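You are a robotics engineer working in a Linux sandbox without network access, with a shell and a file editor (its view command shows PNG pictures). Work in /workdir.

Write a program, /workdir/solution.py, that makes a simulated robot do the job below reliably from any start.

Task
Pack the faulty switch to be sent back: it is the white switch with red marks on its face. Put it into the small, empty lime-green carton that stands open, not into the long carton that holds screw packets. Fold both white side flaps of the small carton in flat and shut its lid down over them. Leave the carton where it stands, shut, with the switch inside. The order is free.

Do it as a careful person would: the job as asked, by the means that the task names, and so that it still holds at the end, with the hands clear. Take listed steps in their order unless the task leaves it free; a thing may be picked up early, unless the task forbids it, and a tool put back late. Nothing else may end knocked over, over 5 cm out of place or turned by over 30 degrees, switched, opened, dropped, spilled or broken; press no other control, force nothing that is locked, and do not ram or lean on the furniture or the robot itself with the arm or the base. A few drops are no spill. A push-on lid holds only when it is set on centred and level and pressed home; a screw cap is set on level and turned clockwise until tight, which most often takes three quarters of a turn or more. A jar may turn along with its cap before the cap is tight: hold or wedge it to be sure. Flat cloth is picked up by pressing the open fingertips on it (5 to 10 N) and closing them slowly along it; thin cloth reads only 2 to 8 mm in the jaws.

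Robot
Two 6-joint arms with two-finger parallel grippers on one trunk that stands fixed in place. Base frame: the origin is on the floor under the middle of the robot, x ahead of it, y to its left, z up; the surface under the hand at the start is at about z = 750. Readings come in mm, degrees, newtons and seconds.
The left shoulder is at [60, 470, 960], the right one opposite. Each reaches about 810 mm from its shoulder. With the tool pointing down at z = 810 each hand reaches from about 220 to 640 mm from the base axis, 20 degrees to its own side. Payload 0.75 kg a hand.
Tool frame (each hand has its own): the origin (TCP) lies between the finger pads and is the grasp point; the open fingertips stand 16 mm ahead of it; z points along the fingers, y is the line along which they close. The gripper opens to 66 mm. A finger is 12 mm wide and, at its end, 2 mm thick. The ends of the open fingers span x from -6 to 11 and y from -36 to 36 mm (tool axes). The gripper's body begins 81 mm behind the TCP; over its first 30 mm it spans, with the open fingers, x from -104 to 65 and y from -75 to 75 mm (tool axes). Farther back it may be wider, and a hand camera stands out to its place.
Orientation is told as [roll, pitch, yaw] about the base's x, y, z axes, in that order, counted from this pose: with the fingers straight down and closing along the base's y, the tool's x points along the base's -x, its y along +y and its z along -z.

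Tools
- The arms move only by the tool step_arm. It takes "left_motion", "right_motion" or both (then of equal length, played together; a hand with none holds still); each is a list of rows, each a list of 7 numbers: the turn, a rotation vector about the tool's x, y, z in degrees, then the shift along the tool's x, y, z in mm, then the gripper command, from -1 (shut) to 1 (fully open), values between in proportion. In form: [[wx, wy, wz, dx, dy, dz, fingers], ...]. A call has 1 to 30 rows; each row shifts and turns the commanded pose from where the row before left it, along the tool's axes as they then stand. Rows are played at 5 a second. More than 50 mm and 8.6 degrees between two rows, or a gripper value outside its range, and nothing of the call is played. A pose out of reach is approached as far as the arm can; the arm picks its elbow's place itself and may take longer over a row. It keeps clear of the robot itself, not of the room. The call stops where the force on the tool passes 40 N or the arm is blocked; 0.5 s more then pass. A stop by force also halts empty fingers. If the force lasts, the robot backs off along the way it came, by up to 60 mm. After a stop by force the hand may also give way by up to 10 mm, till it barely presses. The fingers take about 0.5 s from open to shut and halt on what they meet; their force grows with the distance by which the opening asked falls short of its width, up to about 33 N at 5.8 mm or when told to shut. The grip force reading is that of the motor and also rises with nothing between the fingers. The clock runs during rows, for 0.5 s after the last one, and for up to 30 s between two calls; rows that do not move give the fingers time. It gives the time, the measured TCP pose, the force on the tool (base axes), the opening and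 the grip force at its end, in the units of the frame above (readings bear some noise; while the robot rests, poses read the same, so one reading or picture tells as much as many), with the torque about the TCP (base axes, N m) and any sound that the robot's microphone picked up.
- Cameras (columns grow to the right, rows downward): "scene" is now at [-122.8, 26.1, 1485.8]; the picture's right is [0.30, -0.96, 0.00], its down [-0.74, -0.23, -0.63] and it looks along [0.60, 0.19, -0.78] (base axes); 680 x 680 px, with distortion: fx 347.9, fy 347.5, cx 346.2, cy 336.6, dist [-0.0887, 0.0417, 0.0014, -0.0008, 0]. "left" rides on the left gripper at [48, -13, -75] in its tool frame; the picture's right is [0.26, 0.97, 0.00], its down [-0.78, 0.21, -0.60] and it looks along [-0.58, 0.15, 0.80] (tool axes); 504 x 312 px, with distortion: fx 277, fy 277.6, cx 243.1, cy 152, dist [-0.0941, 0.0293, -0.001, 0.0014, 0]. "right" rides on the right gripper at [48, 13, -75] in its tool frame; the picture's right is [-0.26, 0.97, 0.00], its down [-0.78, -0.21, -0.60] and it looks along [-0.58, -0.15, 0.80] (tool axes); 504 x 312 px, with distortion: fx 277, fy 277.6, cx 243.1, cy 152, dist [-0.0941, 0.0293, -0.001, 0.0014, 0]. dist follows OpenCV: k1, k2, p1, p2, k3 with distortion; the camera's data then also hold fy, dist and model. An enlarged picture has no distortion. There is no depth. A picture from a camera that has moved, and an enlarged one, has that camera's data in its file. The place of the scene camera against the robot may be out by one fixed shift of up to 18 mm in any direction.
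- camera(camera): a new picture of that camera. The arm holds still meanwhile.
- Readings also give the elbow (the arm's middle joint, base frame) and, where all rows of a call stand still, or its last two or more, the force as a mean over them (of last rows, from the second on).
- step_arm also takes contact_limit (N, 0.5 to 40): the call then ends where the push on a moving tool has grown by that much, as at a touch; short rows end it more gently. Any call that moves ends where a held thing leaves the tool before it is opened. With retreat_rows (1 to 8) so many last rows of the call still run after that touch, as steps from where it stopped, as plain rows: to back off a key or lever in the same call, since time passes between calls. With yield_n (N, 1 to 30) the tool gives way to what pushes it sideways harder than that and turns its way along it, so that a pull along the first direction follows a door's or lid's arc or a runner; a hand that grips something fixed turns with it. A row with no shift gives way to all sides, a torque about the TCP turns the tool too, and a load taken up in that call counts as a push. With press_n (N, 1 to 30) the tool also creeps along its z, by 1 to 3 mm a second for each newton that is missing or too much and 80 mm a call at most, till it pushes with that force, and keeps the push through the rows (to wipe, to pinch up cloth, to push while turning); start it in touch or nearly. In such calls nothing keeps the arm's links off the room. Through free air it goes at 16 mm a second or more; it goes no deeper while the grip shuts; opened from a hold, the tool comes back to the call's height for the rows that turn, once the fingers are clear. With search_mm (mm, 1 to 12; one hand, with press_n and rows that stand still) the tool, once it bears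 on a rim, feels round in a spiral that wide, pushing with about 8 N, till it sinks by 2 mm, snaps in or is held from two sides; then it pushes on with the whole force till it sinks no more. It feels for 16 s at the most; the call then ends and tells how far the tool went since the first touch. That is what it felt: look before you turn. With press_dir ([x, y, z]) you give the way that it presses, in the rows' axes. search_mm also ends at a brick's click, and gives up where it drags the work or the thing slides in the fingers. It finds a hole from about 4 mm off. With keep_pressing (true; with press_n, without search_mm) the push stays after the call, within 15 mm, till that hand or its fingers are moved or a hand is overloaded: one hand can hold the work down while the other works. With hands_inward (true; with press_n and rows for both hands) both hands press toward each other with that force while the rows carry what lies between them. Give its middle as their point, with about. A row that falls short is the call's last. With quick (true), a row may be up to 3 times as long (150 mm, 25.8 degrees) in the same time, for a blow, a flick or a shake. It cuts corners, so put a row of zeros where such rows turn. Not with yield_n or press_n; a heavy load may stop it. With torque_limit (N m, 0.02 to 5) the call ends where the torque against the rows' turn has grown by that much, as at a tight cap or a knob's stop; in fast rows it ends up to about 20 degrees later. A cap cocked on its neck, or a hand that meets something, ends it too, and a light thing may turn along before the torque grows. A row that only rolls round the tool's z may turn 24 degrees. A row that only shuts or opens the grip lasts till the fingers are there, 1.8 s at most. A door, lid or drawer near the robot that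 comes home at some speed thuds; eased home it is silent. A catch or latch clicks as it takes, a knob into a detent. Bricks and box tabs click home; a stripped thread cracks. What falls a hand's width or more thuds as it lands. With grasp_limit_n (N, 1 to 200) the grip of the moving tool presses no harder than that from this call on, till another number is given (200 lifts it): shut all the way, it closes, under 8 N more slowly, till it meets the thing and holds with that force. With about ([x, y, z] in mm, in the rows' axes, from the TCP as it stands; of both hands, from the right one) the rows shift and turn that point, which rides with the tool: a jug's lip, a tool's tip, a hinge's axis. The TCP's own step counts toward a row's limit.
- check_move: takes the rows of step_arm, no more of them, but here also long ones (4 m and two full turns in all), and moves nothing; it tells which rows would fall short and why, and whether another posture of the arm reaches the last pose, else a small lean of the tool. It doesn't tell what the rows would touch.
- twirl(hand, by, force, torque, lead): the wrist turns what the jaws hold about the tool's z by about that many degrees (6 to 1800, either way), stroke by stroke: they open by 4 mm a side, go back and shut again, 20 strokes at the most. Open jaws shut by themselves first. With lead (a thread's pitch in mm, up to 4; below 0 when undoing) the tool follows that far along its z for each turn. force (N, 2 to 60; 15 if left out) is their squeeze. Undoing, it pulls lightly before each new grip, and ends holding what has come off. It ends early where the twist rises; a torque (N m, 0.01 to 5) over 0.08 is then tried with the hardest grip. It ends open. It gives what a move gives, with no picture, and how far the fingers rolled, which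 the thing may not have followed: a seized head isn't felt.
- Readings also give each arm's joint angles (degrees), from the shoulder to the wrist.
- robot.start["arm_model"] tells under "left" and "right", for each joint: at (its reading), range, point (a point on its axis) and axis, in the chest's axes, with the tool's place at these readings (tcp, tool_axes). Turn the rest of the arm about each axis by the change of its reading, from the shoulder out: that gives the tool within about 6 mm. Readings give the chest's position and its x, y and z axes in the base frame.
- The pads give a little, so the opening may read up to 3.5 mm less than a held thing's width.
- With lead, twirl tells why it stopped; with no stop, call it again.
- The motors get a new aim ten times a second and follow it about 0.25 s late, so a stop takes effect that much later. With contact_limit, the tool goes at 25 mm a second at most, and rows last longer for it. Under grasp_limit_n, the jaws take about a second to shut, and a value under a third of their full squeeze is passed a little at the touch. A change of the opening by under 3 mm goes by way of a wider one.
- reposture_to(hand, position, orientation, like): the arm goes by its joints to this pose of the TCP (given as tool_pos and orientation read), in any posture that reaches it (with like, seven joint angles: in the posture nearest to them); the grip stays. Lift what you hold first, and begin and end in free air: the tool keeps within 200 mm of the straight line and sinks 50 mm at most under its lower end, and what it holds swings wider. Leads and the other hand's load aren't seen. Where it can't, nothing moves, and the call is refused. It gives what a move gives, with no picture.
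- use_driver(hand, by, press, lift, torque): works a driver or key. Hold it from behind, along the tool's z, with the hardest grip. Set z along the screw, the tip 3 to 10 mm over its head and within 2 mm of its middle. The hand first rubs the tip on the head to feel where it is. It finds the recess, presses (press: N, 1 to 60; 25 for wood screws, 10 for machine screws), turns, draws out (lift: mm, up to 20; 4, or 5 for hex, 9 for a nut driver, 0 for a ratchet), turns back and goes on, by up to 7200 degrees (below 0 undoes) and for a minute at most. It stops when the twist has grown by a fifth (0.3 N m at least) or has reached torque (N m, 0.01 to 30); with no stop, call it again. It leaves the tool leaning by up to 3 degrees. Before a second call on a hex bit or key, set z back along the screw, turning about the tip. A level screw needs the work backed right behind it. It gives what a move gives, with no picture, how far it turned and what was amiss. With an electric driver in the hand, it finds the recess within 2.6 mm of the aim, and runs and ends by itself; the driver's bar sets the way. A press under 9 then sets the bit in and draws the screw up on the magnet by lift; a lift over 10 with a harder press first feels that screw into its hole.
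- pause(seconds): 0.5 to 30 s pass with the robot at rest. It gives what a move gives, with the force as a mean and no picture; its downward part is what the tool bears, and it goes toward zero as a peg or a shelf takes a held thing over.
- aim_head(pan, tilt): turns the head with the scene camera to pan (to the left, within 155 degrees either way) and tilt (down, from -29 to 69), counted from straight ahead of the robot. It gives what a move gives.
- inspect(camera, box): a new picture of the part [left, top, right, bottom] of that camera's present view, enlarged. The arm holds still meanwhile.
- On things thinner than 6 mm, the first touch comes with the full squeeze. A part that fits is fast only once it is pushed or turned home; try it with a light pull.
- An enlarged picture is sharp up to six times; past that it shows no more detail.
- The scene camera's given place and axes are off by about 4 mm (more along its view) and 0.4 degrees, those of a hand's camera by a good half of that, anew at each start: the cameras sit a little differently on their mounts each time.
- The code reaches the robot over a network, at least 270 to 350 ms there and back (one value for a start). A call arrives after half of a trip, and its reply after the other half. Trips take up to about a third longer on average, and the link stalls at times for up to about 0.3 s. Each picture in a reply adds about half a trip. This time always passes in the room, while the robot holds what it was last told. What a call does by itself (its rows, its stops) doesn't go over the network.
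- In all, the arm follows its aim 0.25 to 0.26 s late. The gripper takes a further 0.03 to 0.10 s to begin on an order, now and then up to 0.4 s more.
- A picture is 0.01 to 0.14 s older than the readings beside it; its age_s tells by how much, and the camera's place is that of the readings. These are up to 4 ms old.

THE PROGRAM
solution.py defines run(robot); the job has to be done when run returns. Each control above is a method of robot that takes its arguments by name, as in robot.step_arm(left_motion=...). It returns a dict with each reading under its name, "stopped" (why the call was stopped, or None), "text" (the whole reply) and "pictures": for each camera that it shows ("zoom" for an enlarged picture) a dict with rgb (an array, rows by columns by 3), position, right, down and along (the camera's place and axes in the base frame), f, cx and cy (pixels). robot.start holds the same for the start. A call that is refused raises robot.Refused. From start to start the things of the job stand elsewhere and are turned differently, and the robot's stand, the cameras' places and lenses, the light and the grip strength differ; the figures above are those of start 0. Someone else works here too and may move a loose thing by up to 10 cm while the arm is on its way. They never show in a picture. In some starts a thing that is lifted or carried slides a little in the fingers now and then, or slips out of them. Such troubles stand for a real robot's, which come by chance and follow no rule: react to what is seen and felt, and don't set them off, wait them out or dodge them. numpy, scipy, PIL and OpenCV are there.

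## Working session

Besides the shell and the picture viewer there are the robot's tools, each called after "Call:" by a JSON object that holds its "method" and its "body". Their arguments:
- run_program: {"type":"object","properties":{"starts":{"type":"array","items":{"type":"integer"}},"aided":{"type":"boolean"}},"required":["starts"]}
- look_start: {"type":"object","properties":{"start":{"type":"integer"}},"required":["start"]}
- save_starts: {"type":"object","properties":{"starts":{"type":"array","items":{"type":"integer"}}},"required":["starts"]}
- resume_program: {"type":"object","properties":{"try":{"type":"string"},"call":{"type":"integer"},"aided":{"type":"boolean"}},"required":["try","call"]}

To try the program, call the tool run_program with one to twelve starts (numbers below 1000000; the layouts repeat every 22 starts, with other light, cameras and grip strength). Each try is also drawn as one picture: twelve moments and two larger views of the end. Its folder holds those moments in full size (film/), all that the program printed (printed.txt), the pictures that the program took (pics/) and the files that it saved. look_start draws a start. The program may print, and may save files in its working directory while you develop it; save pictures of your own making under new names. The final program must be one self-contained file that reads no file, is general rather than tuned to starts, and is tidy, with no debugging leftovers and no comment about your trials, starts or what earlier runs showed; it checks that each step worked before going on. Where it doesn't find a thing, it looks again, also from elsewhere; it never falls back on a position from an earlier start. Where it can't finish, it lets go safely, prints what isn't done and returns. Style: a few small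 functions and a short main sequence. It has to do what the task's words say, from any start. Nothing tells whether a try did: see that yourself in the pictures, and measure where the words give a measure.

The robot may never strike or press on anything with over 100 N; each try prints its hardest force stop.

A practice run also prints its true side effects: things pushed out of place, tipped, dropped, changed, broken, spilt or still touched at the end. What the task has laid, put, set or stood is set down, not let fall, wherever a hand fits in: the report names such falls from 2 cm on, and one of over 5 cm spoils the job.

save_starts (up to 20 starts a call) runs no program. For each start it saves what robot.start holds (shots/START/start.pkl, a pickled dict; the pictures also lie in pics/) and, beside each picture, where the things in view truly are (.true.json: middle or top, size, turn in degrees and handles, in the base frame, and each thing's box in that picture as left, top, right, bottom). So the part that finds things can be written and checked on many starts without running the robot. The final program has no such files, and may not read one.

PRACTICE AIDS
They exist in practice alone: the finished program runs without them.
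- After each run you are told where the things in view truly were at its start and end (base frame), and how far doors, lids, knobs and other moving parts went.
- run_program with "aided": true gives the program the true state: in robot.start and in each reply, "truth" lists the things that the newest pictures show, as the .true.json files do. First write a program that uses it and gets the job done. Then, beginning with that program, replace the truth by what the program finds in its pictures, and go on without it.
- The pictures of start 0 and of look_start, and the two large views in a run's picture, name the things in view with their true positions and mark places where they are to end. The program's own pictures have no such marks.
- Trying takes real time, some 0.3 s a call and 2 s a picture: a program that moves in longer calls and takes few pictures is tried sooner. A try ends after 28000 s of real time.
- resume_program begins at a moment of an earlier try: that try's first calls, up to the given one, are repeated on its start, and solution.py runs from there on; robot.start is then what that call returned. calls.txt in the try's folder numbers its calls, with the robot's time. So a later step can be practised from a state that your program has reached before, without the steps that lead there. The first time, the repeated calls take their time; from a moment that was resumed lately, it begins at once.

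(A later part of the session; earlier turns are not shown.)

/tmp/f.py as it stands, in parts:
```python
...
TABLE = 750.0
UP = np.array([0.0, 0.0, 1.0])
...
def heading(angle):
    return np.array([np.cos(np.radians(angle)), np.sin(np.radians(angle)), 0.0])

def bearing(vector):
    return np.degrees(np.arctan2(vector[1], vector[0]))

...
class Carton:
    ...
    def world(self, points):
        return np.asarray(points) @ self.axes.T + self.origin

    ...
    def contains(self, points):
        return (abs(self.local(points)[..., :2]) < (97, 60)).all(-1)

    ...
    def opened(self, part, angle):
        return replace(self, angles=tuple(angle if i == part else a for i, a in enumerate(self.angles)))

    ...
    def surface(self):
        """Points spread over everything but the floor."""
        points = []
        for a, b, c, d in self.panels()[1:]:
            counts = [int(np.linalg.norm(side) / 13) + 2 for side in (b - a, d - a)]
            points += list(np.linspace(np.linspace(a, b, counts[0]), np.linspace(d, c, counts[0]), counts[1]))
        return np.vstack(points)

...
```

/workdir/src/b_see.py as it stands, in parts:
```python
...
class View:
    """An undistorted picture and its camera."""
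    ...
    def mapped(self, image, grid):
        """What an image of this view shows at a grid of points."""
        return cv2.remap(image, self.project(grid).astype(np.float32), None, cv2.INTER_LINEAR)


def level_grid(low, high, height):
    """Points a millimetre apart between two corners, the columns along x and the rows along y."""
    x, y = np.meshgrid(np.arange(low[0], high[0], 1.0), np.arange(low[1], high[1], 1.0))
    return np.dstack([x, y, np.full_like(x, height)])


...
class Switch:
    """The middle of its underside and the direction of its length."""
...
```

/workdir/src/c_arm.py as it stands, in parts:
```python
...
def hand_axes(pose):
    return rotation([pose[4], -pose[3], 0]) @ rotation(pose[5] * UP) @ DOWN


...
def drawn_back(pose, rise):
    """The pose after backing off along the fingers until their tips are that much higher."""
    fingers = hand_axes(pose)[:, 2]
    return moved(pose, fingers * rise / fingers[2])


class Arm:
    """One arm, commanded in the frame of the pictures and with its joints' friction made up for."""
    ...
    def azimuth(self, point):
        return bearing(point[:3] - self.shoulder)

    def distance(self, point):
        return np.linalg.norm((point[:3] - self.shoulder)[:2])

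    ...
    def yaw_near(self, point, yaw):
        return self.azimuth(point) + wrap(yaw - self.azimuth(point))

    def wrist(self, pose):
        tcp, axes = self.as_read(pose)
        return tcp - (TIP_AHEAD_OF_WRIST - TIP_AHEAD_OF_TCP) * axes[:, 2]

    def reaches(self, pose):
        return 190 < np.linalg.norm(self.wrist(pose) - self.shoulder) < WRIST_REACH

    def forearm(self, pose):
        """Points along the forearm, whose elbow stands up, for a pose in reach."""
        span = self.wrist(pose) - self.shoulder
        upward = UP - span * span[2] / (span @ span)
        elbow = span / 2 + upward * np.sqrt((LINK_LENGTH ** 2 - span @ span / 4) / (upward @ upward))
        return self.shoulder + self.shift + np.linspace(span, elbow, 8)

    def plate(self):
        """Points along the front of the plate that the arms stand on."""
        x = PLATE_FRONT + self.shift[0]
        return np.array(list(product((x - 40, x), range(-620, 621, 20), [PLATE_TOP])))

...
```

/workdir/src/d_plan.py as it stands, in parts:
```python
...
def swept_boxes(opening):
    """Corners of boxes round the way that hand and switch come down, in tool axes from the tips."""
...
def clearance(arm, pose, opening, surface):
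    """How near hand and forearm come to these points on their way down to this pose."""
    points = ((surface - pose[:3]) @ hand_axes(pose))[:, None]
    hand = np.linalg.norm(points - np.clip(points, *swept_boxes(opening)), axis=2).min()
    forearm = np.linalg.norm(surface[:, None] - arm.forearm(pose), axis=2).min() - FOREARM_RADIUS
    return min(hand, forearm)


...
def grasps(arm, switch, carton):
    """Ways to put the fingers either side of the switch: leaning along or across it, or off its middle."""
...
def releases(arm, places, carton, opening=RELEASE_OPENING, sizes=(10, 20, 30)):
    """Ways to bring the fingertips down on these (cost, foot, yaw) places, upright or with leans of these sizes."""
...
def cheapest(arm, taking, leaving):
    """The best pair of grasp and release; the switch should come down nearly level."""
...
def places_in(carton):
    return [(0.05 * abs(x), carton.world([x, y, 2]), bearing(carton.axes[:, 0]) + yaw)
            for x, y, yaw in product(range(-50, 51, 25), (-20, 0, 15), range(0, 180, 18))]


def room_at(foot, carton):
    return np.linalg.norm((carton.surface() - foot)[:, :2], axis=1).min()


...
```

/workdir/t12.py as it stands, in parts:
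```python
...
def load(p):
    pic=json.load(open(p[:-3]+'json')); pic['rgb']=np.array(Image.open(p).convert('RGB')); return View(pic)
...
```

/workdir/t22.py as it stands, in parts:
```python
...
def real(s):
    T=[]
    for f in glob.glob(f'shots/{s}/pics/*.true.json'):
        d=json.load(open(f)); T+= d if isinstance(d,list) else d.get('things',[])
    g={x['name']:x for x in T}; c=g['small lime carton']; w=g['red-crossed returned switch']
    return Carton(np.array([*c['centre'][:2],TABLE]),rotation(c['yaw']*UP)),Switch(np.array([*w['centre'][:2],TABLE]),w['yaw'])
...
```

Call:
{"method": "run_program", "body": {"starts": [18,7,15], "aided": true}}

```text
start 18: the program ran to its end; ended at 614 s after 243 calls; force stops 1, the hardest at 40 N; side effects: none; picture: runs/031_start18/film.png
truly, at the start (base frame, mm): red-crossed returned switch middle [273.0, -228.0, 758.0], turned 103.0 degrees; small lime carton middle [338.0, 123.0, 782.0], turned 133.0 degrees; small lime carton left flap middle [414.0, 30.0, 838.0], turned to 130.0 degrees (shut 0.0, open 175.0); small lime carton right flap middle [252.0, 207.0, 838.0], turned to 130.0 degrees (shut 0.0, open 175.0); small lime carton lid middle [260.0, 51.0, 870.0], turned to 130.2 degrees (shut 0.0, open 170.0); blue bottle cap middle [298.0, 310.0, 758.0], turned -90.0 degrees; green card scrap middle [510.0, -16.0, 753.0], its own corners [[481.0, 0.0, 753.0], [516.0, -49.0, 753.0], [539.0, -32.0, 752.0], [504.0, 16.0, 754.0]], 100% lying open; piano switch rocker middle [273.0, -228.0, 769.0], turned to 0.0 degrees (shut 0.0, open 10.0); clear wrapper middle [534.0, -125.0, 754.0], its own corners [[563.0, -182.0, 752.0], [580.0, -83.0, 752.0], [510.0, -67.0, 755.0],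 [485.0, -164.0, 752.0]], 98% lying open; clear wrapper middle [549.0, 264.0, 756.0], its own corners [[491.0, 238.0, 756.0], [597.0, 223.0, 753.0], [607.0, 289.0, 760.0], [502.0, 307.0, 753.0]], 100% lying open; clear wrapper middle [554.0, 166.0, 755.0], its own corners [[495.0, 186.0, 753.0], [565.0, 104.0, 753.0], [614.0, 150.0, 755.0], [546.0, 227.0, 757.0]], 98% lying open; clear wrapper middle [598.0, 61.0, 755.0], its own corners [[552.0, 36.0, 752.0], [626.0, 18.0, 764.0], [645.0, 82.0, 752.0], [567.0, 105.0, 754.0]], 95% lying open; clear wrapper middle [583.0, 360.0, 757.0], its own corners [[529.0, 375.0, 755.0], [583.0, 305.0, 755.0], [638.0, 345.0, 762.0], [585.0, 415.0, 758.0]], 100% lying open; piano switch rocker middle [659.0, -16.0, 771.0], turned to 0.0 degrees (shut 0.0, open 10.0); wrapped piano switch middle [659.0, -16.0, 761.0], turned -35.0 degrees; small brown card middle [635.0, 350.0, 753.0], its own corners [[488.0, 246.0, 753.0], [788.0, 255.0, 752.0], [781.0, 455.0, 752.0], [482.0, 446.0, 752.0]], 100% lying open
truly, at the end (base frame, mm): red-crossed returned switch middle [317.0, 150.0, 760.0], turned -47.0 degrees; small lime carton middle [337.0, 126.0, 782.0], turned 133.0 degrees; small lime carton left flap middle [377.0, 72.0, 813.0], turned to -0.0 degrees (shut 0.0, open 175.0); small lime carton right flap middle [250.0, 210.0, 838.0], turned to 130.2 degrees (shut 0.0, open 175.0); small lime carton lid middle [258.0, 54.0, 870.0], turned to 130.5 degrees (shut 0.0, open 170.0); blanking plate middle [454.0, -526.0, 768.0], turned 180.0 degrees; spare phone middle [314.0, -568.0, 755.0], turned -82.0 degrees; blanking plate middle [518.0, -515.0, 782.0], turned -97.0 degrees; blue bottle cap middle [298.0, 310.0, 758.0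], turned -90.0 degrees; blanking plate middle [503.0, -523.0, 766.0], turned 37.0 degrees; blanking plate middle [505.0, -550.0, 765.0], turned -180.0 degrees; earbud case lid middle [399.0, -668.0, 774.0], turned to -0.0 degrees (shut 0.0, open 100.0); green bottle cap middle [491.0, -588.0, 762.0], turned -90.0 degrees; blanking plate middle [542.0, -511.0, 764.0], turned -97.0 degrees; earbud case middle [399.0, -667.0, 760.0], turned -42.0 degrees; fennel sachet middle [504.0, -589.0, 754.0], its own corners [[464.0, -554.0, 754.0], [464.0, -624.0, 754.0], [545.0, -624.0, 754.0], [545.0, -554.0, 754.0]], 100% lying open
truly, parts that move: small lime carton left flap turns from 0 (shut) to 175 (open) degrees: 130 at the start, -0 to 130 on the way, -0 at the end; small lime carton right flap turns from 0 (shut) to 175 (open) degrees: 130 at the start, 130 to 130.2 on the way, 130.2 at the end; small lime carton lid turns from 0 (shut) to 170 (open) degrees: 130.2 at the start, 130.2 to 130.5 on the way, 130.5 at the end; piano switch rocker turns from 0 (shut) to 10 (open) degrees: 0 at the start, 0 to 0 on the way, -0 at the end; piano switch rocker turns from 0 (shut) to 10 (open) degrees: 0 at the start, 0 to 0 on the way, 0 at the end; earbud case lid turns from 0 (shut) to 100 (open) degrees: -0 at the start, -0 to -0 on the way, -0 at the end; piano switch rocker turns from 0 (shut) to 10 (open) degrees: 0 at the start, 0 to 0 on the way, 0 at the end; piano switch rocker turns from 0 (shut) to 10 (open) degrees: 0 at the start, 0 to 0 on the way, 0 at the end
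Setback: practice drop
Setback: the switch is still not in the carton
True

start 7: the program ran to its end; ended at 404 s after 119 calls; force stops 0; side effects: none; picture: runs/031_start7/film.png
truly, at the start (base frame, mm): red-crossed returned switch middle [401.0, -210.0, 758.0], turned -37.0 degrees; small lime carton middle [331.0, -34.0, 782.0], turned 32.0 degrees; small lime carton left flap middle [225.0, -91.0, 838.0], turned to 130.0 degrees (shut 0.0, open 175.0); small lime carton right flap middle [430.0, 35.0, 838.0], turned to 130.0 degrees (shut 0.0, open 175.0); small lime carton lid middle [275.0, 57.0, 870.0], turned to 130.2 degrees (shut 0.0, open 170.0); blue bottle cap middle [345.0, 177.0, 758.0], turned -90.0 degrees; piano switch rocker middle [401.0, -210.0, 769.0], turned to 0.0 degrees (shut 0.0, open 10.0)
truly, at the end (base frame, mm): red-crossed returned switch middle [443.0, -84.0, 758.0], turned 33.0 degrees; small lime carton middle [330.0, -33.0, 782.0], turned 32.0 degrees; small lime carton left flap middle [224.0, -90.0, 838.0], turned to 130.2 degrees (shut 0.0, open 175.0); small lime carton right flap middle [383.0, 8.0, 813.0], turned to -0.0 degrees (shut 0.0, open 175.0); small lime carton lid middle [274.0, 58.0, 870.0], turned to 130.5 degrees (shut 0.0, open 170.0); spare phone middle [314.0, -518.0, 755.0], turned -82.0 degrees; blanking plate middle [454.0, -476.0, 768.0], turned 180.0 degrees; earbud case lid middle [399.0, -618.0, 774.0], turned to -0.0 degrees (shut 0.0, open 100.0); blanking plate middle [518.0, -465.0, 782.0], turned -97.0 degrees; earbud case middle [399.0, -617.0, 760.0], turned -42.0 degrees; green bottle cap middle [491.0, -538.0, 762.0], turned -90.0 degrees; blanking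 plate middle [503.0, -473.0, 766.0], turned 37.0 degrees; blanking plate middle [505.0, -500.0, 765.0], turned -180.0 degrees; fennel sachet middle [505.0, -539.0, 754.0], its own corners [[464.0, -504.0, 754.0], [464.0, -574.0, 754.0], [545.0, -574.0, 754.0], [545.0, -504.0, 754.0]], 100% lying open; blanking plate middle [542.0, -461.0, 764.0], turned -97.0 degrees; blanking plate middle [576.0, -489.0, 774.0], turned 152.0 degrees
truly, parts that move: small lime carton left flap turns from 0 (shut) to 175 (open) degrees: 130 at the start, 130 to 130.2 on the way, 130.2 at the end; small lime carton right flap turns from 0 (shut) to 175 (open) degrees: 130 at the start, -0 to 130 on the way, -0 at the end; small lime carton lid turns from 0 (shut) to 170 (open) degrees: 130.2 at the start, 130.2 to 130.5 on the way, 130.5 at the end; piano switch rocker turns from 0 (shut) to 10 (open) degrees: 0 at the start, 0 to 0 on the way, 0 at the end; earbud case lid turns from 0 (shut) to 100 (open) degrees: -0 at the start, -0 to -0 on the way, -0 at the end; piano switch rocker turns from 0 (shut) to 10 (open) degrees: 0 at the start, 0 to 0 on the way, 0 at the end; piano switch rocker turns from 0 (shut) to 10 (open) degrees: 0 at the start, 0 to 0 on the way, 0 at the end; piano switch rocker turns from 0 (shut) to 10 (open) degrees: -0 at the start, -0 to -0 on the way, -0 at the end
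Setback: practice drop
Setback: the switch is still not in the carton
Setback: the switch is still not in the carton
Setback: the switch is still not in the carton
False

start 15: the program ran to its end; ended at 262 s after 97 calls; force stops 0; side effects: none; picture: runs/031_start15/film.png
truly, at the start (base frame, mm): red-crossed returned switch middle [387.0, -189.0, 758.0], turned -110.0 degrees; small lime carton middle [322.0, 18.0, 782.0], turned 64.0 degrees; small lime carton left flap middle [263.0, -87.0, 838.0], turned to 130.0 degrees (shut 0.0, open 175.0); small lime carton right flap middle [369.0, 129.0, 838.0], turned to 130.0 degrees (shut 0.0, open 175.0); small lime carton lid middle [226.0, 65.0, 870.0], turned to 130.2 degrees (shut 0.0, open 170.0); piano switch rocker middle [387.0, -189.0, 769.0], turned to 0.0 degrees (shut 0.0, open 10.0); clear wrapper middle [534.0, -125.0, 754.0], its own corners [[563.0, -182.0, 752.0], [580.0, -83.0, 752.0], [510.0, -67.0, 755.0], [485.0, -164.0, 752.0]], 98% lying open; green card scrap middle [510.0, -16.0, 753.0], its own corners [[481.0, 0.0, 753.0], [516.0, -49.0, 753.0], [539.0, -32.0, 752.0], [504.0, 16.0, 754.0]], 100% lying open; wrapped screw packet middle [616.0, -276.0, 757.0], its own corners [[634.0, -292.0, 757.0], [625.0, -254.0, 756.0], [597.0, -261.0, 757.0], [607.0, -298.0, 757.0]], 100% lying open; wrapped screw packet middle [648.0, -196.0, 757.0], its own corners [[642.0, -173.0, 756.0], [628.0, -208.0, 756.0], [655.0, -219.0, 757.0], [668.0, -183.0, 757.0]], 100% lying open; piano switch rocker middle [667.0, -146.0, 771.0], turned to 0.0 degrees (shut 0.0, open 10.0); blue bottle cap middle [345.0, 396.0, 758.0], turned -90.0 degrees; clear switch sleeve middle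 [660.0, -165.0, 761.0], its own corners [[660.0, -102.0, 762.0], [620.0, -215.0, 759.0], [658.0, -229.0, 759.0], [700.0, -116.0, 762.0]], 84% lying open; clear switch sleeve middle [624.0, -308.0, 761.0], its own corners [[660.0, -359.0, 762.0], [628.0, -244.0, 759.0], [589.0, -254.0, 759.0], [619.0, -371.0, 762.0]], 83% lying open; wrapped piano switch middle [667.0, -146.0, 761.0], turned -110.0 degrees; piano switch rocker middle [629.0, -327.0, 771.0], turned to 0.0 degrees (shut 0.0, open 10.0)
truly, at the end (base frame, mm): red-crossed returned switch middle [330.0, 12.0, 760.0], turned -30.0 degrees; small lime carton middle [322.0, 19.0, 782.0], turned 64.0 degrees; small lime carton left flap middle [263.0, -86.0, 838.0], turned to 130.1 degrees (shut 0.0, open 175.0); small lime carton right flap middle [369.0, 129.0, 838.0], turned to 130.1 degrees (shut 0.0, open 175.0); small lime carton lid middle [226.0, 65.0, 870.0], turned to 130.3 degrees (shut 0.0, open 170.0); blue bottle cap middle [345.0, 396.0, 758.0], turned -90.0 degrees; blanking plate middle [454.0, -526.0, 768.0], turned 180.0 degrees; spare phone middle [314.0, -568.0, 755.0], turned -82.0 degrees; blanking plate middle [518.0, -515.0, 782.0], turned -97.0 degrees; blanking plate middle [503.0, -523.0, 766.0], turned 37.0 degrees; blanking plate middle [505.0, -550.0, 765.0], turned -180.0 degrees; earbud case lid middle [399.0, -668.0, 774.0], turned to -0.0 degrees (shut 0.0, open 100.0); green bottle cap middle [491.0, -588.0, 762.0], turned -90.0 degrees; blanking plate middle [542.0, -511.0, 764.0], turned -97.0 degrees; earbud case middle [399.0, -667.0, 760.0], turned -42.0 degrees; fennel sachet middle [504.0, -589.0, 754.0], its own corners [[464.0, -554.0, 754.0], [464.0, -624.0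, 754.0], [545.0, -624.0, 754.0], [545.0, -554.0, 754.0]], 100% lying open
truly, parts that move: small lime carton left flap turns from 0 (shut) to 175 (open) degrees: 130 at the start, 130 to 130.1 on the way, 130.1 at the end; small lime carton right flap turns from 0 (shut) to 175 (open) degrees: 130 at the start, 130 to 130.1 on the way, 130.1 at the end; small lime carton lid turns from 0 (shut) to 170 (open) degrees: 130.2 at the start, 130.2 to 130.3 on the way, 130.3 at the end; piano switch rocker turns from 0 (shut) to 10 (open) degrees: 0 at the start, 0 to 0 on the way, 0 at the end; piano switch rocker turns from 0 (shut) to 10 (open) degrees: 0 at the start, 0 to 0 on the way, 0 at the end; piano switch rocker turns from 0 (shut) to 10 (open) degrees: 0 at the start, 0 to 0 on the way, 0 at the end; earbud case lid turns from 0 (shut) to 100 (open) degrees: -0 at the start, -0 to -0 on the way, -0 at the end; piano switch rocker turns from 0 (shut) to 10 (open) degrees: 0 at the start, 0 to 10 on the way, 10 at the end
Setback: practice drop
True
```

```bash
cd /workdir; for s in 18 7 15; do echo == $s; grep -v "^fit\|^sight\|^fallen\|^blob" runs/031_start$s/log.txt | grep -v "^play.*\(travel\|park\|fold\|line_up\|set_down\|pick_up\)" | sed 's/T \[.*sw/sw/; s/np.float64//g; s/array//g; s/  */ /g' | cut -c1-170 | awk '/HEM/{f=1} f' | head -48; done; grep stopped runs/031_start18/log.txt | cut -c1-250
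```

```text
== 18
HEM [284.2 -61. 750. ] 29.25278532161009 [284.2 -61. 778. -8.4 28.8 29.3]
grip r 274.3 carry<pack_switch [286 -61 778 -8 29 29] err Fz 0.9 gap 38.5 sw [294 -50 758] -65 0
play r 277.0 carry<pack_switch [ 278 -116 856 -8 28 29] err [-1.6 -0.5 -2.2] Fz -7.1 gap 38.5 sw [294 -50 758] -65 0
trouble practice drop
spot [301.8 -48. 750. ] -65.4
spot [301.6 -48. 750. ] -65.5
routes ((244.2), 'right', ([304., -53., 754., -14., 32., -66.]), ([ 305., -100., 760., -25., 17., 0.]))
spot [296.9 -45.6 747.8] -63.7
spot [298.7 -45.1 748. ] -63.8
grip r 354.8 set_down<carry [304 -99 753 -25 17 0] err Fz -0.7 gap 37.7 sw [293 -101 758] -3 0
grip r 359.8 set_down<carry [ 327 -129 848 -25 16 0] err Fz 1.1 gap 65.7 sw [293 -102 758] -4 0
spot [ 300.3 -102.5 750. ] 177.3
routes ((233.6), 'right', ([ 295., -100., 754., -29., 13., -3.]), ([ 305., -100., 758., -25., 17., 0.]))
spot [ 300.7 -102.1 747.1] -2.6
spot [ 301.6 -100.5 747.3] -2.4
grip r 408.4 pick_up<pack_switch [296 -95 750 -30 14 -2] err Fz 6.3 gap 25.7 sw [295 -102 759] -6 1
grip r 432.1 set_down<carry [305 -97 753 -25 17 -1] err Fz 0.0 gap 37.4 sw [303 -104 758] -4 0
grip r 437.0 set_down<carry [ 327 -127 851 -25 16 0] err Fz 1.4 gap 65.7 sw [303 -104 758] -4 0
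spot [ 309.5 -104.1 750. ] 176.6
routes ((224.9), 'right', ([ 305., -102., 754., -24., 13., -3.]), ([ 305., -100., 756., -25., 17., 0.]))
spot [ 310.3 -103.3 747.1] -3.4
spot [ 311. -102.4 747. ] -3.3
grip r 490.9 pick_up<pack_switch [307 -98 750 -24 14 -4] err Fz 7.3 gap 25.7 sw [303 -104 759] -6 1
grip r 513.1 set_down<carry [304 -99 753 -26 17 0] err Fz 0.2 gap 37.7 sw [300 -107 758] -4 0
grip r 518.0 set_down<carry [ 327 -126 849 -25 17 0] err Fz -1.1 gap 65.7 sw [300 -107 758] -4 0
spot [ 307.1 -107.3 750. ] -2.8
routes ((111.2), 'left', ([ 312., -108., 754., 25., -5., -3.]), ([331., 145., 765., 0., 0., -48.])) ((222.4), 'right', ([ 302., -105., 754., -24., 13., -3.]), ([ 305., -1
spot [ 313.7 -100.1 754.5] 176.5
spot [ 313. -100.4 754.6] 176.6
grip l 576.8 pick_up<pack_switch [ 319 -105 760 25 -6 -4] err Fz 6.0 gap 25.7 sw [300 -110 758] -4 1
grip l 599.4 set_down<carry [330 148 764 -1 0 -48] err Fz -1.0 gap 37.7 sw [317 150 760] -47 0
grip l 604.8 set_down<carry [315 162 859 -1 1 -48] err Fz -0.6 gap 65.7 sw [317 150 760] -47 0
spot [326.2 153.2 750. ] -47.0
trouble the switch is still not in the carton
spot None
spot [326.8 153.4 750. ] -46.7
spot [326.6 153.3 750. ] -46.9
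== 7
HEM [444.8 -80. 750. ] 26.229272620782098 [444.8 -80. 778. -21.4 21.1 26.2]
grip r 124.8 carry<pack_switch [442 -78 773 -22 21 26] err Fz 2.4 gap 38.4 sw [443 -84 758] 33 0
play r 127.5 carry<pack_switch [ 462 -123 862 -22 21 26] err [ 0.5 -0.7 -1.1] Fz -7.9 gap 38.4 sw [443 -84 758] 33 0
trouble practice drop
spot [442.7 -78.3 750. ] -148.0
spot [442.5 -78.4 750. ] -147.9
routes
drag None
spot [442.7 -78.3 750. ] -147.9
spot [442.5 -78.4 750. ] -147.9
routes
drag None
spot [442.7 -78.3 750. ] -147.9
spot [442.5 -78.4 750. ] -147.9
routes
drag None
spot [442.7 -78.3 750. ] -148.0
spot [442.5 -78.4 750. ] -147.9
routes
drag None
trouble the switch is still not in the carton
spot [442.7 -78.2 750. ] -147.9
spot [442.5 -78.4 750. ] -147.9
routes
drag None
spot [442.7 -78.3 750. ] -147.9
spot [442.5 -78.4 750. ] -147.9
routes
drag None
spot [442.7 -78.3 750. ] -147.9
spot [442.5 -78.4 750. ] -147.9
routes
drag None
spot [442.7 -78.3 750. ] -148.0
spot [442.5 -78.4 750. ] -147.9
routes
drag None
trouble the switch is still not in the carton
spot [442.7 -78.3 750. ] -148.0
spot [442.5 -78.4 750. ] -147.9
routes
drag None
spot [442.7 -78.3 750. ] -147.9
spot [442.5 -78.4 750. ] -147.9
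routes
drag None
spot [442.7 -78.3 750. ] -147.9
spot [442.5 -78.4 750. ] -147.9
== 15
HEM [ 246.8 -139.2 750. ] 44.48551632605432 [ 246.8 -139.2 778. -5.4 19.3 44.5]
grip r 135.5 carry<pack_switch [ 248 -140 777 -5 19 45] err Fz 4.3 gap 38.4 sw [243 -135 758] -133 0
play r 138.2 carry<pack_switch [ 241 -184 867 -5 20 45] err [ 0.3 -0.5 3.3] Fz -5.3 gap 38.4 sw [243 -135 758] -133 0
trouble practice drop
spot [ 242. -126.8 750. ] -132.6
spot [ 241.8 -126.9 750. ] -132.7
routes
drag ('right', ([ 246.4, -130.7, 770. , -8.4, 28.8, 60. ]), ([ 315.3, -188.6, 770. , -8.4, 28.8, 60. ]))
play r 167.6 press<make_room [ 248 -131 778 -8 29 60] err [1.2 0.1 0.9] Fz 6.9 gap 0.0 sw [243 -135 758] -133 0
play r 168.6 press<make_room [ 248 -130 777 -8 29 60] err [1.4 1. 2.4] Fz 6.5 gap 0.0 sw [243 -135 758] -133 0
play r 169.7 press<make_room [ 247 -129 776 -8 29 60] err [0.6 1.2 3.2] Fz 8.5 gap 0.0 click sw [242 -134 758] -133 0
play r 170.8 press<make_room [ 247 -129 775 -8 29 60] err [0.5 1.8 5.4] Fz 12.3 gap 0.0 sw [242 -134 758] -133 0
play r 171.9 press<make_room [ 247 -129 775 -8 29 59] err [0.6 2. 7.6] Fz 16.2 gap 0.0 sw [242 -133 758] -133 0
play r 172.9 press<make_room [ 247 -127 775 -8 30 60] err [ 1. 3.3 10.3] Fz 19.9 gap 0.0 sw [243 -132 758] -133 0
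play r 174.3 press<make_room [ 248 -126 776 -8 30 59] err [0.6 1.1 2.4] Fz 5.5 gap 0.0 sw [243 -131 758] -133 0
play r 178.0 make_room<pack_switch [ 313 -180 775 -9 30 60] err [-2.6 8.1 7.8] Fz 12.3 gap 0.0 sw [308 -184 758] -132 0
spot [ 307.4 -180.4 750. ] -131.7
spot [ 307.2 -180.6 750. ] -131.7
routes ((41.4), 'right', ([ 309., -179., 754., 10., 11., 48.]), ([323., 25., 757., -9., 5., 154.]))
spot [ 314.6 -184. 754.4] -132.9
spot [ 314.6 -184.6 755.1] -133.0
grip r 224.9 pick_up<pack_switch [ 319 -183 756 10 12 47] err Fz 13.9 gap 24.5 sw [311 -191 759] -131 0
grip r 248.1 set_down<carry [321 24 759 -9 4 154] err Fz -0.2 gap 38.4 sw [329 15 760] -24 0
grip r 252.7 set_down<carry [352 4 835 -10 3 154] err Fz -4.6 gap 66.0 sw [330 12 760] -30 0
spot [323.6 22.8 750. ] -30.3
play r 329.4 grip<pick_up [299 -47 748 -15  32 -64] err  Fz -0.3 gap 25.7 stopped in row 1 (right hand): the force on the tool passed its limit at 40 N (the readings are from after the stop); the commanded pose is now the measured one  T [338 124 782
```

```bash
cd /workdir && grep -B10 -A1 stopped runs/031_start18/log.txt | sed 's/T \[.*sw/sw/; s/  */ /g' | cut -c1-130; ls runs/031_start15/pics | tr '\n' ' '; ls runs/031_start7/pics | tr '\n' ' ' | cut -c1-600
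```

```text
play r 319.2 pick_up<pack_switch [304 -57 768 -15 32 -63] err [-1.2 2.6 0.6] Fz 4.9 gap 45.5 sw [294 -50 758] -65 0
play r 320.2 press<pick_up [302 -48 760 -15 32 -64] err [1.1 1.8 0.5] Fz 5.8 gap 45.5 sw [294 -50 758] -65 0
play r 321.2 press<pick_up [301 -48 757 -15 32 -64] err [ 0.1 1.4 -0.2] Fz 5.3 gap 45.5 sw [294 -50 758] -65 0
play r 322.3 press<pick_up [300 -49 754 -15 32 -64] err [-0.5 0.5 -0.2] Fz 6.6 gap 45.5 sw [294 -50 758] -65 0
play r 323.3 press<pick_up [300 -50 751 -15 31 -64] err [-1.1 -0.2 -1.4] Fz 6.1 gap 45.5 sw [294 -50 758] -65 0
play r 324.3 press<pick_up [300 -50 748 -15 32 -64] err [-1. -0.5 -1.6] Fz 7.3 gap 45.6 sw [294 -50 758] -65 0
play r 325.3 press<pick_up [300 -50 748 -15 32 -64] err [-0.8 -0.2 0.9] Fz 9.6 gap 45.9 sw [294 -50 758] -65 0
play r 326.3 press<pick_up [301 -49 748 -15 32 -64] err [-0.3 0.6 3.5] Fz 14.4 gap 46.1 sw [294 -50 758] -65 0
play r 327.4 press<pick_up [301 -49 748 -15 32 -64] err [-0.1 0.9 6. ] Fz 20.2 gap 46.5 sw [294 -50 758] -65 0
play r 328.4 press<pick_up [301 -48 748 -15 32 -64] err [-0. 0.5 2. ] Fz 15.2 gap 46.0 sw [294 -50 758] -65 0
play r 329.4 grip<pick_up [299 -47 748 -15 32 -64] err Fz -0.3 gap 25.7 stopped in row 1 (right hand): the force on the tool passe
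play r 333.1 rise<travel [ 367 -194 965 -15 32 -64] err [ 0.7 -2.2 -4.6] Fz -7.9 gap 25.7 sw [356 -195 976] -65 0
000_left.json 000_left.png 000_right.json 000_right.png 000_scene.json 000_scene.png 005_scene.json 005_scene.png 006_zoom.json 006_zoom.png 009_right.json 009_right.png 012_right.json 012_right.png 015_right.json 015_right.png 018_zoom.json 018_zoom.png 020_left.json 020_left.png 024_left.json 024_left.png 027_left.json 027_left.png 030_zoom.json 030_zoom.png 031_zoom.json 031_zoom.png 032_zoom.json 032_zoom.png 035_right.json 035_right.png 038_right.json 038_right.png 061_zoom.json 061_zoom.png 062_zoom.json 062_zoom.png 063_zoom.json 063_zoom.png 079_zoom.json 079_zoom.png 080_zoom.json 080_zoom.png 081_zoom.json 081_zoom.png 084_right.json 084_right.png 087_right.json 087_right.png 102_zoom.json 102_zoom.png 116_right.json 116_right.png 120_zoom.json 120_zoom.png 000_left.json 000_left.png 000_right.json 000_right.png 000_scene.json 000_scene.png 005_scene.json 005_scene.png 006_zoom.json 006_zoom.png 009_right.json 009_right.png 012_right.json 012_right.png 015_right.json 015_right.png 018_zoom.json 018_zoom.png 021_left.json 021_left.png 024_left.json 024_left.png 027_left.json 027_left.png 030_zoom.json 030_zoom.png 031_zoom.json 031_zoom.png 032_zoom.json 032_zoom.png 035_right.json 035_right.png 037_right.json 037_right.png 062_zoom.json 062_zoom.png 063_zoom.json 063_zoom.png 064_zoom.json 064_zoom.png 065_zoom.json 065_zoom.png 071_zoom.json 071
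```

```bash
cd /workdir && python3 - <<'EOF'
from PIL import Image
a=Image.open('runs/031_start15/pics/038_right.png').crop((130,60,382,312)).resize((504,504),Image.LANCZOS)
b=Image.open('runs/031_start7/pics/063_zoom.png').resize((504,504),Image.LANCZOS)
m=Image.new('RGB',(1008,504)); m.paste(a,(0,0)); m.paste(b,(504,0)); m.save('/tmp/m.png')
EOF
```

```text
(no output)
```

View /tmp/m.png

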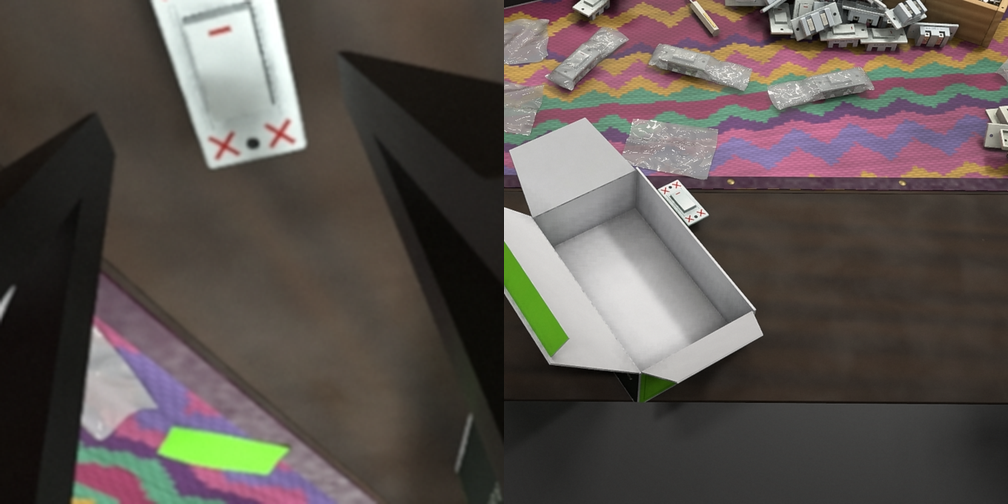

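```bash
cd /workdir && cat > t43.py <<'EOF'
import sys
sys.argv[1:]=['[]']
from t22 import *
from PIL import Image
c,s=real(18); R_,L_=[Arm(R,x) for x in ('right','left')]
pic=json.load(open('runs/031_start18/pics/005_scene.json')); pic['rgb']=np.array(Image.open('runs/031_start18/pics/005_scene.png').convert('RGB'))
view=View(pic)
LL=releases(L_,places_in(c),c); G=grasps(R_,s,c)
def bare(f,h):
    return np.ptp(view.mapped(view.rgb, level_grid(f - h, f + h, TABLE)).reshape(-1, 3),axis=0).max()<60
def one(xy):
    f=np.r_[xy,TABLE]; best=[]
    if room_at(f,c)<35 or c.contains(f) or L_.distance(f)>740: return '    .    '
    for y in range(0,180,15):
        on=cheapest(L_,grasps(L_,Switch(f,y),c),LL)
        if on.arm: best.append((on.cost,f,y))
    r=cheapest(R_,G,releases(R_,best,c))
    return '%2d %3s %s '%(len(best),int(r.cost) if r.arm else '-','B' if bare(f,45) else 'b' if bare(f,30) else 'x')
X=range(450,249,-25); Y=range(0,-226,-25)
with Pool() as P: O=P.map(one,list(product(X,Y)))
print('    ',*['%6d   '%y for y in Y])
for i,x in enumerate(X): print(x,'',*O[i*len(Y):(i+1)*len(Y)])
EOF
time python3 t43.py
```

```text
          0       -25       -50       -75      -100      -125      -150      -175      -200      -225   
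450      .      0   - x   0   - x   0   - x   0   - b   0   - B   0   - B      .         .         .    
425      .         .      0   - x   0   - x   0   - b   0   - B   0   - B      .         .         .    
400      .         .         .      0   - x   0   - b   0   - B   0   - B   0   - B      .         .    
375      .         .         .      0   - b   0   - B   0   - B   0   - B   0   - B      .         .    
350      .         .         .      0   - B   0   - B   0   - B   0   - B   0   - b   0   - b      .    
325      .         .         .      0   - B   1 151 B   0   - B   0   - B   0   - x   0   - x      .    
300      .         .         .         .      1 127 B   1 142 B   0   - B   0   - x   0   - x   0   - x 
275      .         .         .      0   - B   1 135 B   2 119 B   0   - B   0   - x   0   - x   0   - x 
250      .         .      0   - B   0   - B   0   - B   1 125 B   0   - B   0   - x   0   - x   0   - x 
real	1m12.965s
user	1m58.709s
sys	0m0.228s
```

```bash
cd /workdir && cat > t44.py <<'EOF'
import sys
sys.argv[1:]=['[]']
from t22 import *
c,s=real(18); R_,L_=[Arm(R,x) for x in ('right','left')]
S=c.surface()
for xy in ((350,-100),(400,-100),(375,-125),(325,-150),(425,-75),(400,-150)):
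  f=np.r_[xy,754.]; az=L_.azimuth(f)
  for dl in (-40,0,40):
    for l in range(10,46):
        p=np.r_[f,(l*heading(az+dl))[:2],az+dl]
        if L_.reaches(p): break
    else: continue
    out=[]
    for flip in (0,180):
        q=p+[0,0,0,0,0,flip]
        pts=((S-q[:3])@hand_axes(q))[:,None]; d=np.linalg.norm(pts-np.clip(pts,*swept_boxes(46)),axis=2)
        out.append((round(d.min()),int(d.min(0).argmin())))
    fa=np.linalg.norm(S[:,None]-L_.forearm(p),axis=2)
    print(xy,dl,'lean',l,'hand',out,'forearm',round(fa.min()-38),S[fa.min(1).argmin()],'wrist',L_.wrist(p))
EOF
python3 t44.py
```

```text
(350, -100) -40 lean 18 hand [(0, 2), (0, 2)] forearm 27 [311. -31. 923.] wrist [365. -35. 959.]
(350, -100) 0 lean 13 hand [(0, 3), (0, 3)] forearm 13 [303. -22. 923.] wrist [328. -57. 964.]
(350, -100) 40 lean 18 hand [(0, 1), (0, 1)] forearm 18 [294. -13. 923.] wrist [289. -74. 959.]
(400, -100) -40 lean 28 hand [(0, 1), (0, 1)] forearm 40 [419.   1. 867.] wrist [416.   0. 945.]
(400, -100) 0 lean 20 hand [(0, 2), (0, 2)] forearm 23 [311. -31. 923.] wrist [362. -37. 957.]
(400, -100) 40 lean 28 hand [(0, 1), (0, 1)] forearm -1 [303. -22. 923.] wrist [304. -67. 945.]
(375, -125) -40 lean 32 hand [(0, 3), (0, 3)] forearm 32 [400. -16. 867.] wrist [399. -13. 937.]
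(375, -125) 0 lean 23 hand [(0, 4), (0, 5)] forearm 5 [311. -31. 923.] wrist [335. -50. 953.]
(375, -125) 40 lean 32 hand [(0, 2), (0, 2)] forearm 10 [276. -21. 911.] wrist [269. -82. 937.]
(325, -150) -40 lean 32 hand [(0, 2), (0, 2)] forearm 7 [311. -31. 923.] wrist [358. -40. 937.]
(325, -150) 0 lean 23 hand [(0, 4), (0, 5)] forearm 11 [294. -13. 923.] wrist [292. -72. 953.]
(325, -150) 40 lean 32 hand [(4, 3), (4, 10)] forearm 30 [200.  89. 923.] wrist [223. -98. 937.]
(425, -75) -40 lean 24 hand [(0, 0), (0, 0)] forearm 46 [431.  12. 867.] wrist [434.  12. 951.]
(425, -75) 0 lean 18 hand [(0, 2), (0, 2)] forearm 46 [311. -31. 923.] wrist [388. -20. 959.]
(425, -75) 40 lean 24 hand [(0, 2), (0, 2)] forearm 5 [303. -22. 923.] wrist [341. -51. 951.]
(400, -150) 0 lean 33 hand [(0, 4), (0, 5)] forearm -5 [303. -22. 923.] wrist [343. -47. 935.]
```

```bash
cd /workdir && sed -i 's/^c,s=real(18);/c,s=real(18); c=c.opened(0,0);/' t43.py && time python3 t43.py; grep -m3 "^routes\|^drag" runs/031_start18/log.txt | sed 's/np.float64//g; s/array//g; s/  */ /g' | cut -c1-200; grep -m8 "^fit\|^sight" runs/031_start18/log.txt | cut -c1-110
```

```text
          0       -25       -50       -75      -100      -125      -150      -175      -200      -225   
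450  12  86 x  12  90 x   8 105 x   5  98 x   5 130 b   0   - B   0   - B      .         .         .    
425   4 117 x   9 100 x   8 116 x   3 110 x   3 138 b   0   - B   0   - B      .         .         .    
400      .      2 141 x   1 152 x   0   - x   0   - b   0   - B   0   - B   0   - B      .         .    
375      .         .      0   - x   0   - b   0   - B   0   - B   0   - B   0   - B      .         .    
350      .         .         .      0   - B   0   - B   0   - B   0   - B   0   - b   0   - b      .    
325      .         .         .      0   - B   1 161 B   0   - B   0   - B   0   - x   0   - x      .    
300      .         .         .         .      1 142 B   1 152 B   0   - B   0   - x   0   - x   0   - x 
275      .         .         .      0   - B   1 146 B   2 123 B   0   - B   0   - x   0   - x   0   - x 
250      .         .      0   - B   0   - B   0   - B   1 134 B   0   - B   0   - x   0   - x   0   - x 
routes
drag ('right', ([ 285.9, -228.6, 770. , 0. , 0. , 30. ]), ([ 370.5, -259.4, 770. , 0. , 0. , 30. ]))
routes
fit 1 254.7313805175748 [346.  126.6 758.5] 132.0 [130. 130. 130.] [254. 250. 250. 199. 186. 255. 253. -70. 25
fit 2 168.2935549492113 [347.5 126.  755.7] 132.5 [129.9 130.3 130.1] [168. 168. 168.]
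fit 3 156.00272058742567 [352.4 120.7 747.8] 129.4 [130.1 130.3 130.1] [156. 154. 156. 154. -13. 156. 153. 154
sight right [9.7 4.2 0.7] [1.1 0.3 3.1]
fit 4 128.78460821602414 [348.5 114.2 752. ] 129.5 [130.  130.3 130. ] [127. 126. 127. 126. 110. 126. 127. 129
sight right [ 7.2  4.2 -3.8] [ 0.7 -0.7  3. ]
fit 5 60.85014549831857 [337.   94.1 772.1] 129.8 [129.9 130.3 130.1] [ -10.   14.   34.  -15.   -5.   40.   6
sight right [ 10.8  17.5 -26.9] [-0.3 -2.1  2.7]
real	1m34.107s
user	2m36.241s
sys	0m0.213s
```

```bash
cd /workdir && cat > t45.py <<'EOF'
import sys
sys.argv[1:]=['[]']
from t22 import *
c,s=real(18); R_,L_=[Arm(R,x) for x in ('right','left')]
S=np.vstack([c.surface(),L_.plate()])
def one(xy):
    f=np.r_[xy,TABLE]; best=(0,)
    for y in range(-60,41,10):
      for flip,along,across,offset in product((0,180),range(-35,36,5),range(-12,13,6),(-12,0,12)):
        yaw=L_.yaw_near(f,y+flip); lean=along*heading(yaw)+across*heading(yaw+90)
        p=drawn_back(np.r_[f+offset*heading(yaw)+14*UP,lean[:2],yaw],-10)
        if abs(yaw-L_.azimuth(p))<155 and L_.reaches(p):
            best=max(best,(round(clearance(L_,p,46,S)),round(yaw),along,across,offset))
    return '%-24s'%str(best).replace(' ','')
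X=range(325,249,-25); Y=range(-75,-176,-25)
with Pool() as P: O=P.map(one,list(product(X,Y)))
print('    ',*['%-24d'%y for y in Y])
for i,x in enumerate(X): print(x,'',*O[i*len(Y):(i+1)*len(Y)])
EOF
time python3 t45.py
```

```text
     -75                      -100                     -125                     -150                     -175                    
325  (6,10,25,0,-12)          (6,10,30,-6,12)          (1,0,25,-12,-12)         (5,-50,35,12,12)         (2,-40,35,0,-12)        
300  (6,0,25,6,0)             (11,10,20,-6,0)          (12,10,20,-12,0)         (8,-10,20,-12,-12)       (4,-40,35,-6,12)        
275  (6,0,20,6,12)            (9,0,20,0,12)            (11,10,15,-12,12)        (6,-30,25,-6,12)         (4,-40,20,-12,-12)      
250  (8,-180,-10,-6,12)       (8,-180,-10,0,12)        (10,-170,-5,12,12)       (6,-190,-10,12,12)       (2,-50,20,-12,0)        
real	0m21.989s
user	0m37.697s
sys	0m0.140s
```

```bash
cd /workdir && cat > t46.py <<'EOF'
import sys
sys.argv[1:]=['[]']
from t22 import *
def one(job):
    n,flap=job
    c,s=real(n); A=Arm(R,'right'); c=c.opened(flap,0) if flap is not None else c
    S=np.vstack([c.surface(),A.plate()]); r=np.random.default_rng(0)
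    def pose(v):
        yaw=A.yaw_near(c.origin,bearing(c.axes[:,0])+v[2]); return np.r_[c.world([v[0],v[1],5]),(v[3]*heading(yaw)+v[4]*heading(yaw+90))[:2],yaw]
    lo,hi=np.array([-60,-35,0,-50,-20]),np.array([60,35,360,50,20])
    def f(v):
        p=pose(v)
        return clearance(A,p,38,S) if A.reaches(p) and abs(p[5]-A.azimuth(p))<155 else -1
    V_=r.uniform(lo,hi,(12000,5)); F=np.array([f(v) for v in V_]); out=[]
    for i in np.argsort(-F)[:5]:
        v,b=V_[i],F[i]
        for k in range(500):
            w=np.clip(v+r.normal(size=5)*[4,4,4,2,2],lo,hi); x=f(w)
            if x>b: v,b=w,x
        out.append((round(b),v))
    return job,sorted(out,key=lambda o:-o[0])[:3]
with Pool() as P:
    for x in P.imap(one,[(18,None),(18,0),(8,None),(16,None)]): print(*x)
EOF
time python3 t46.py
```

```text
(18, None) [(0, array([-20.,  10., 215.,   4.,  16.])), (0, array([ 20., -13., 280.,  21.,  13.])), (0, array([-45.,  12.,  10.,  49., -15.]))]
(18, 0) [(0, array([-16.,  19.,  10.,  24., -14.])), (0, array([-35.,  23.,   4.,  31., -15.])), (0, array([-45.,  -2., 293.,  15., -10.]))]
(8, None) [(0, array([  2.,  31., 163., -39., -13.])), (0, array([-42.,   2., 155., -19.,  14.])), (0, array([-52.,  17., 284.,  20.,  -3.]))]
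(16, None) [(8, array([  2.,   6., 179.,  19.,  -9.])), (4, array([ 20.,  13., 184.,  10., -17.])), (0, array([-37.,   7., 167.,  42.,  -5.]))]
real	0m13.450s
user	0m24.554s
sys	0m0.146s
```

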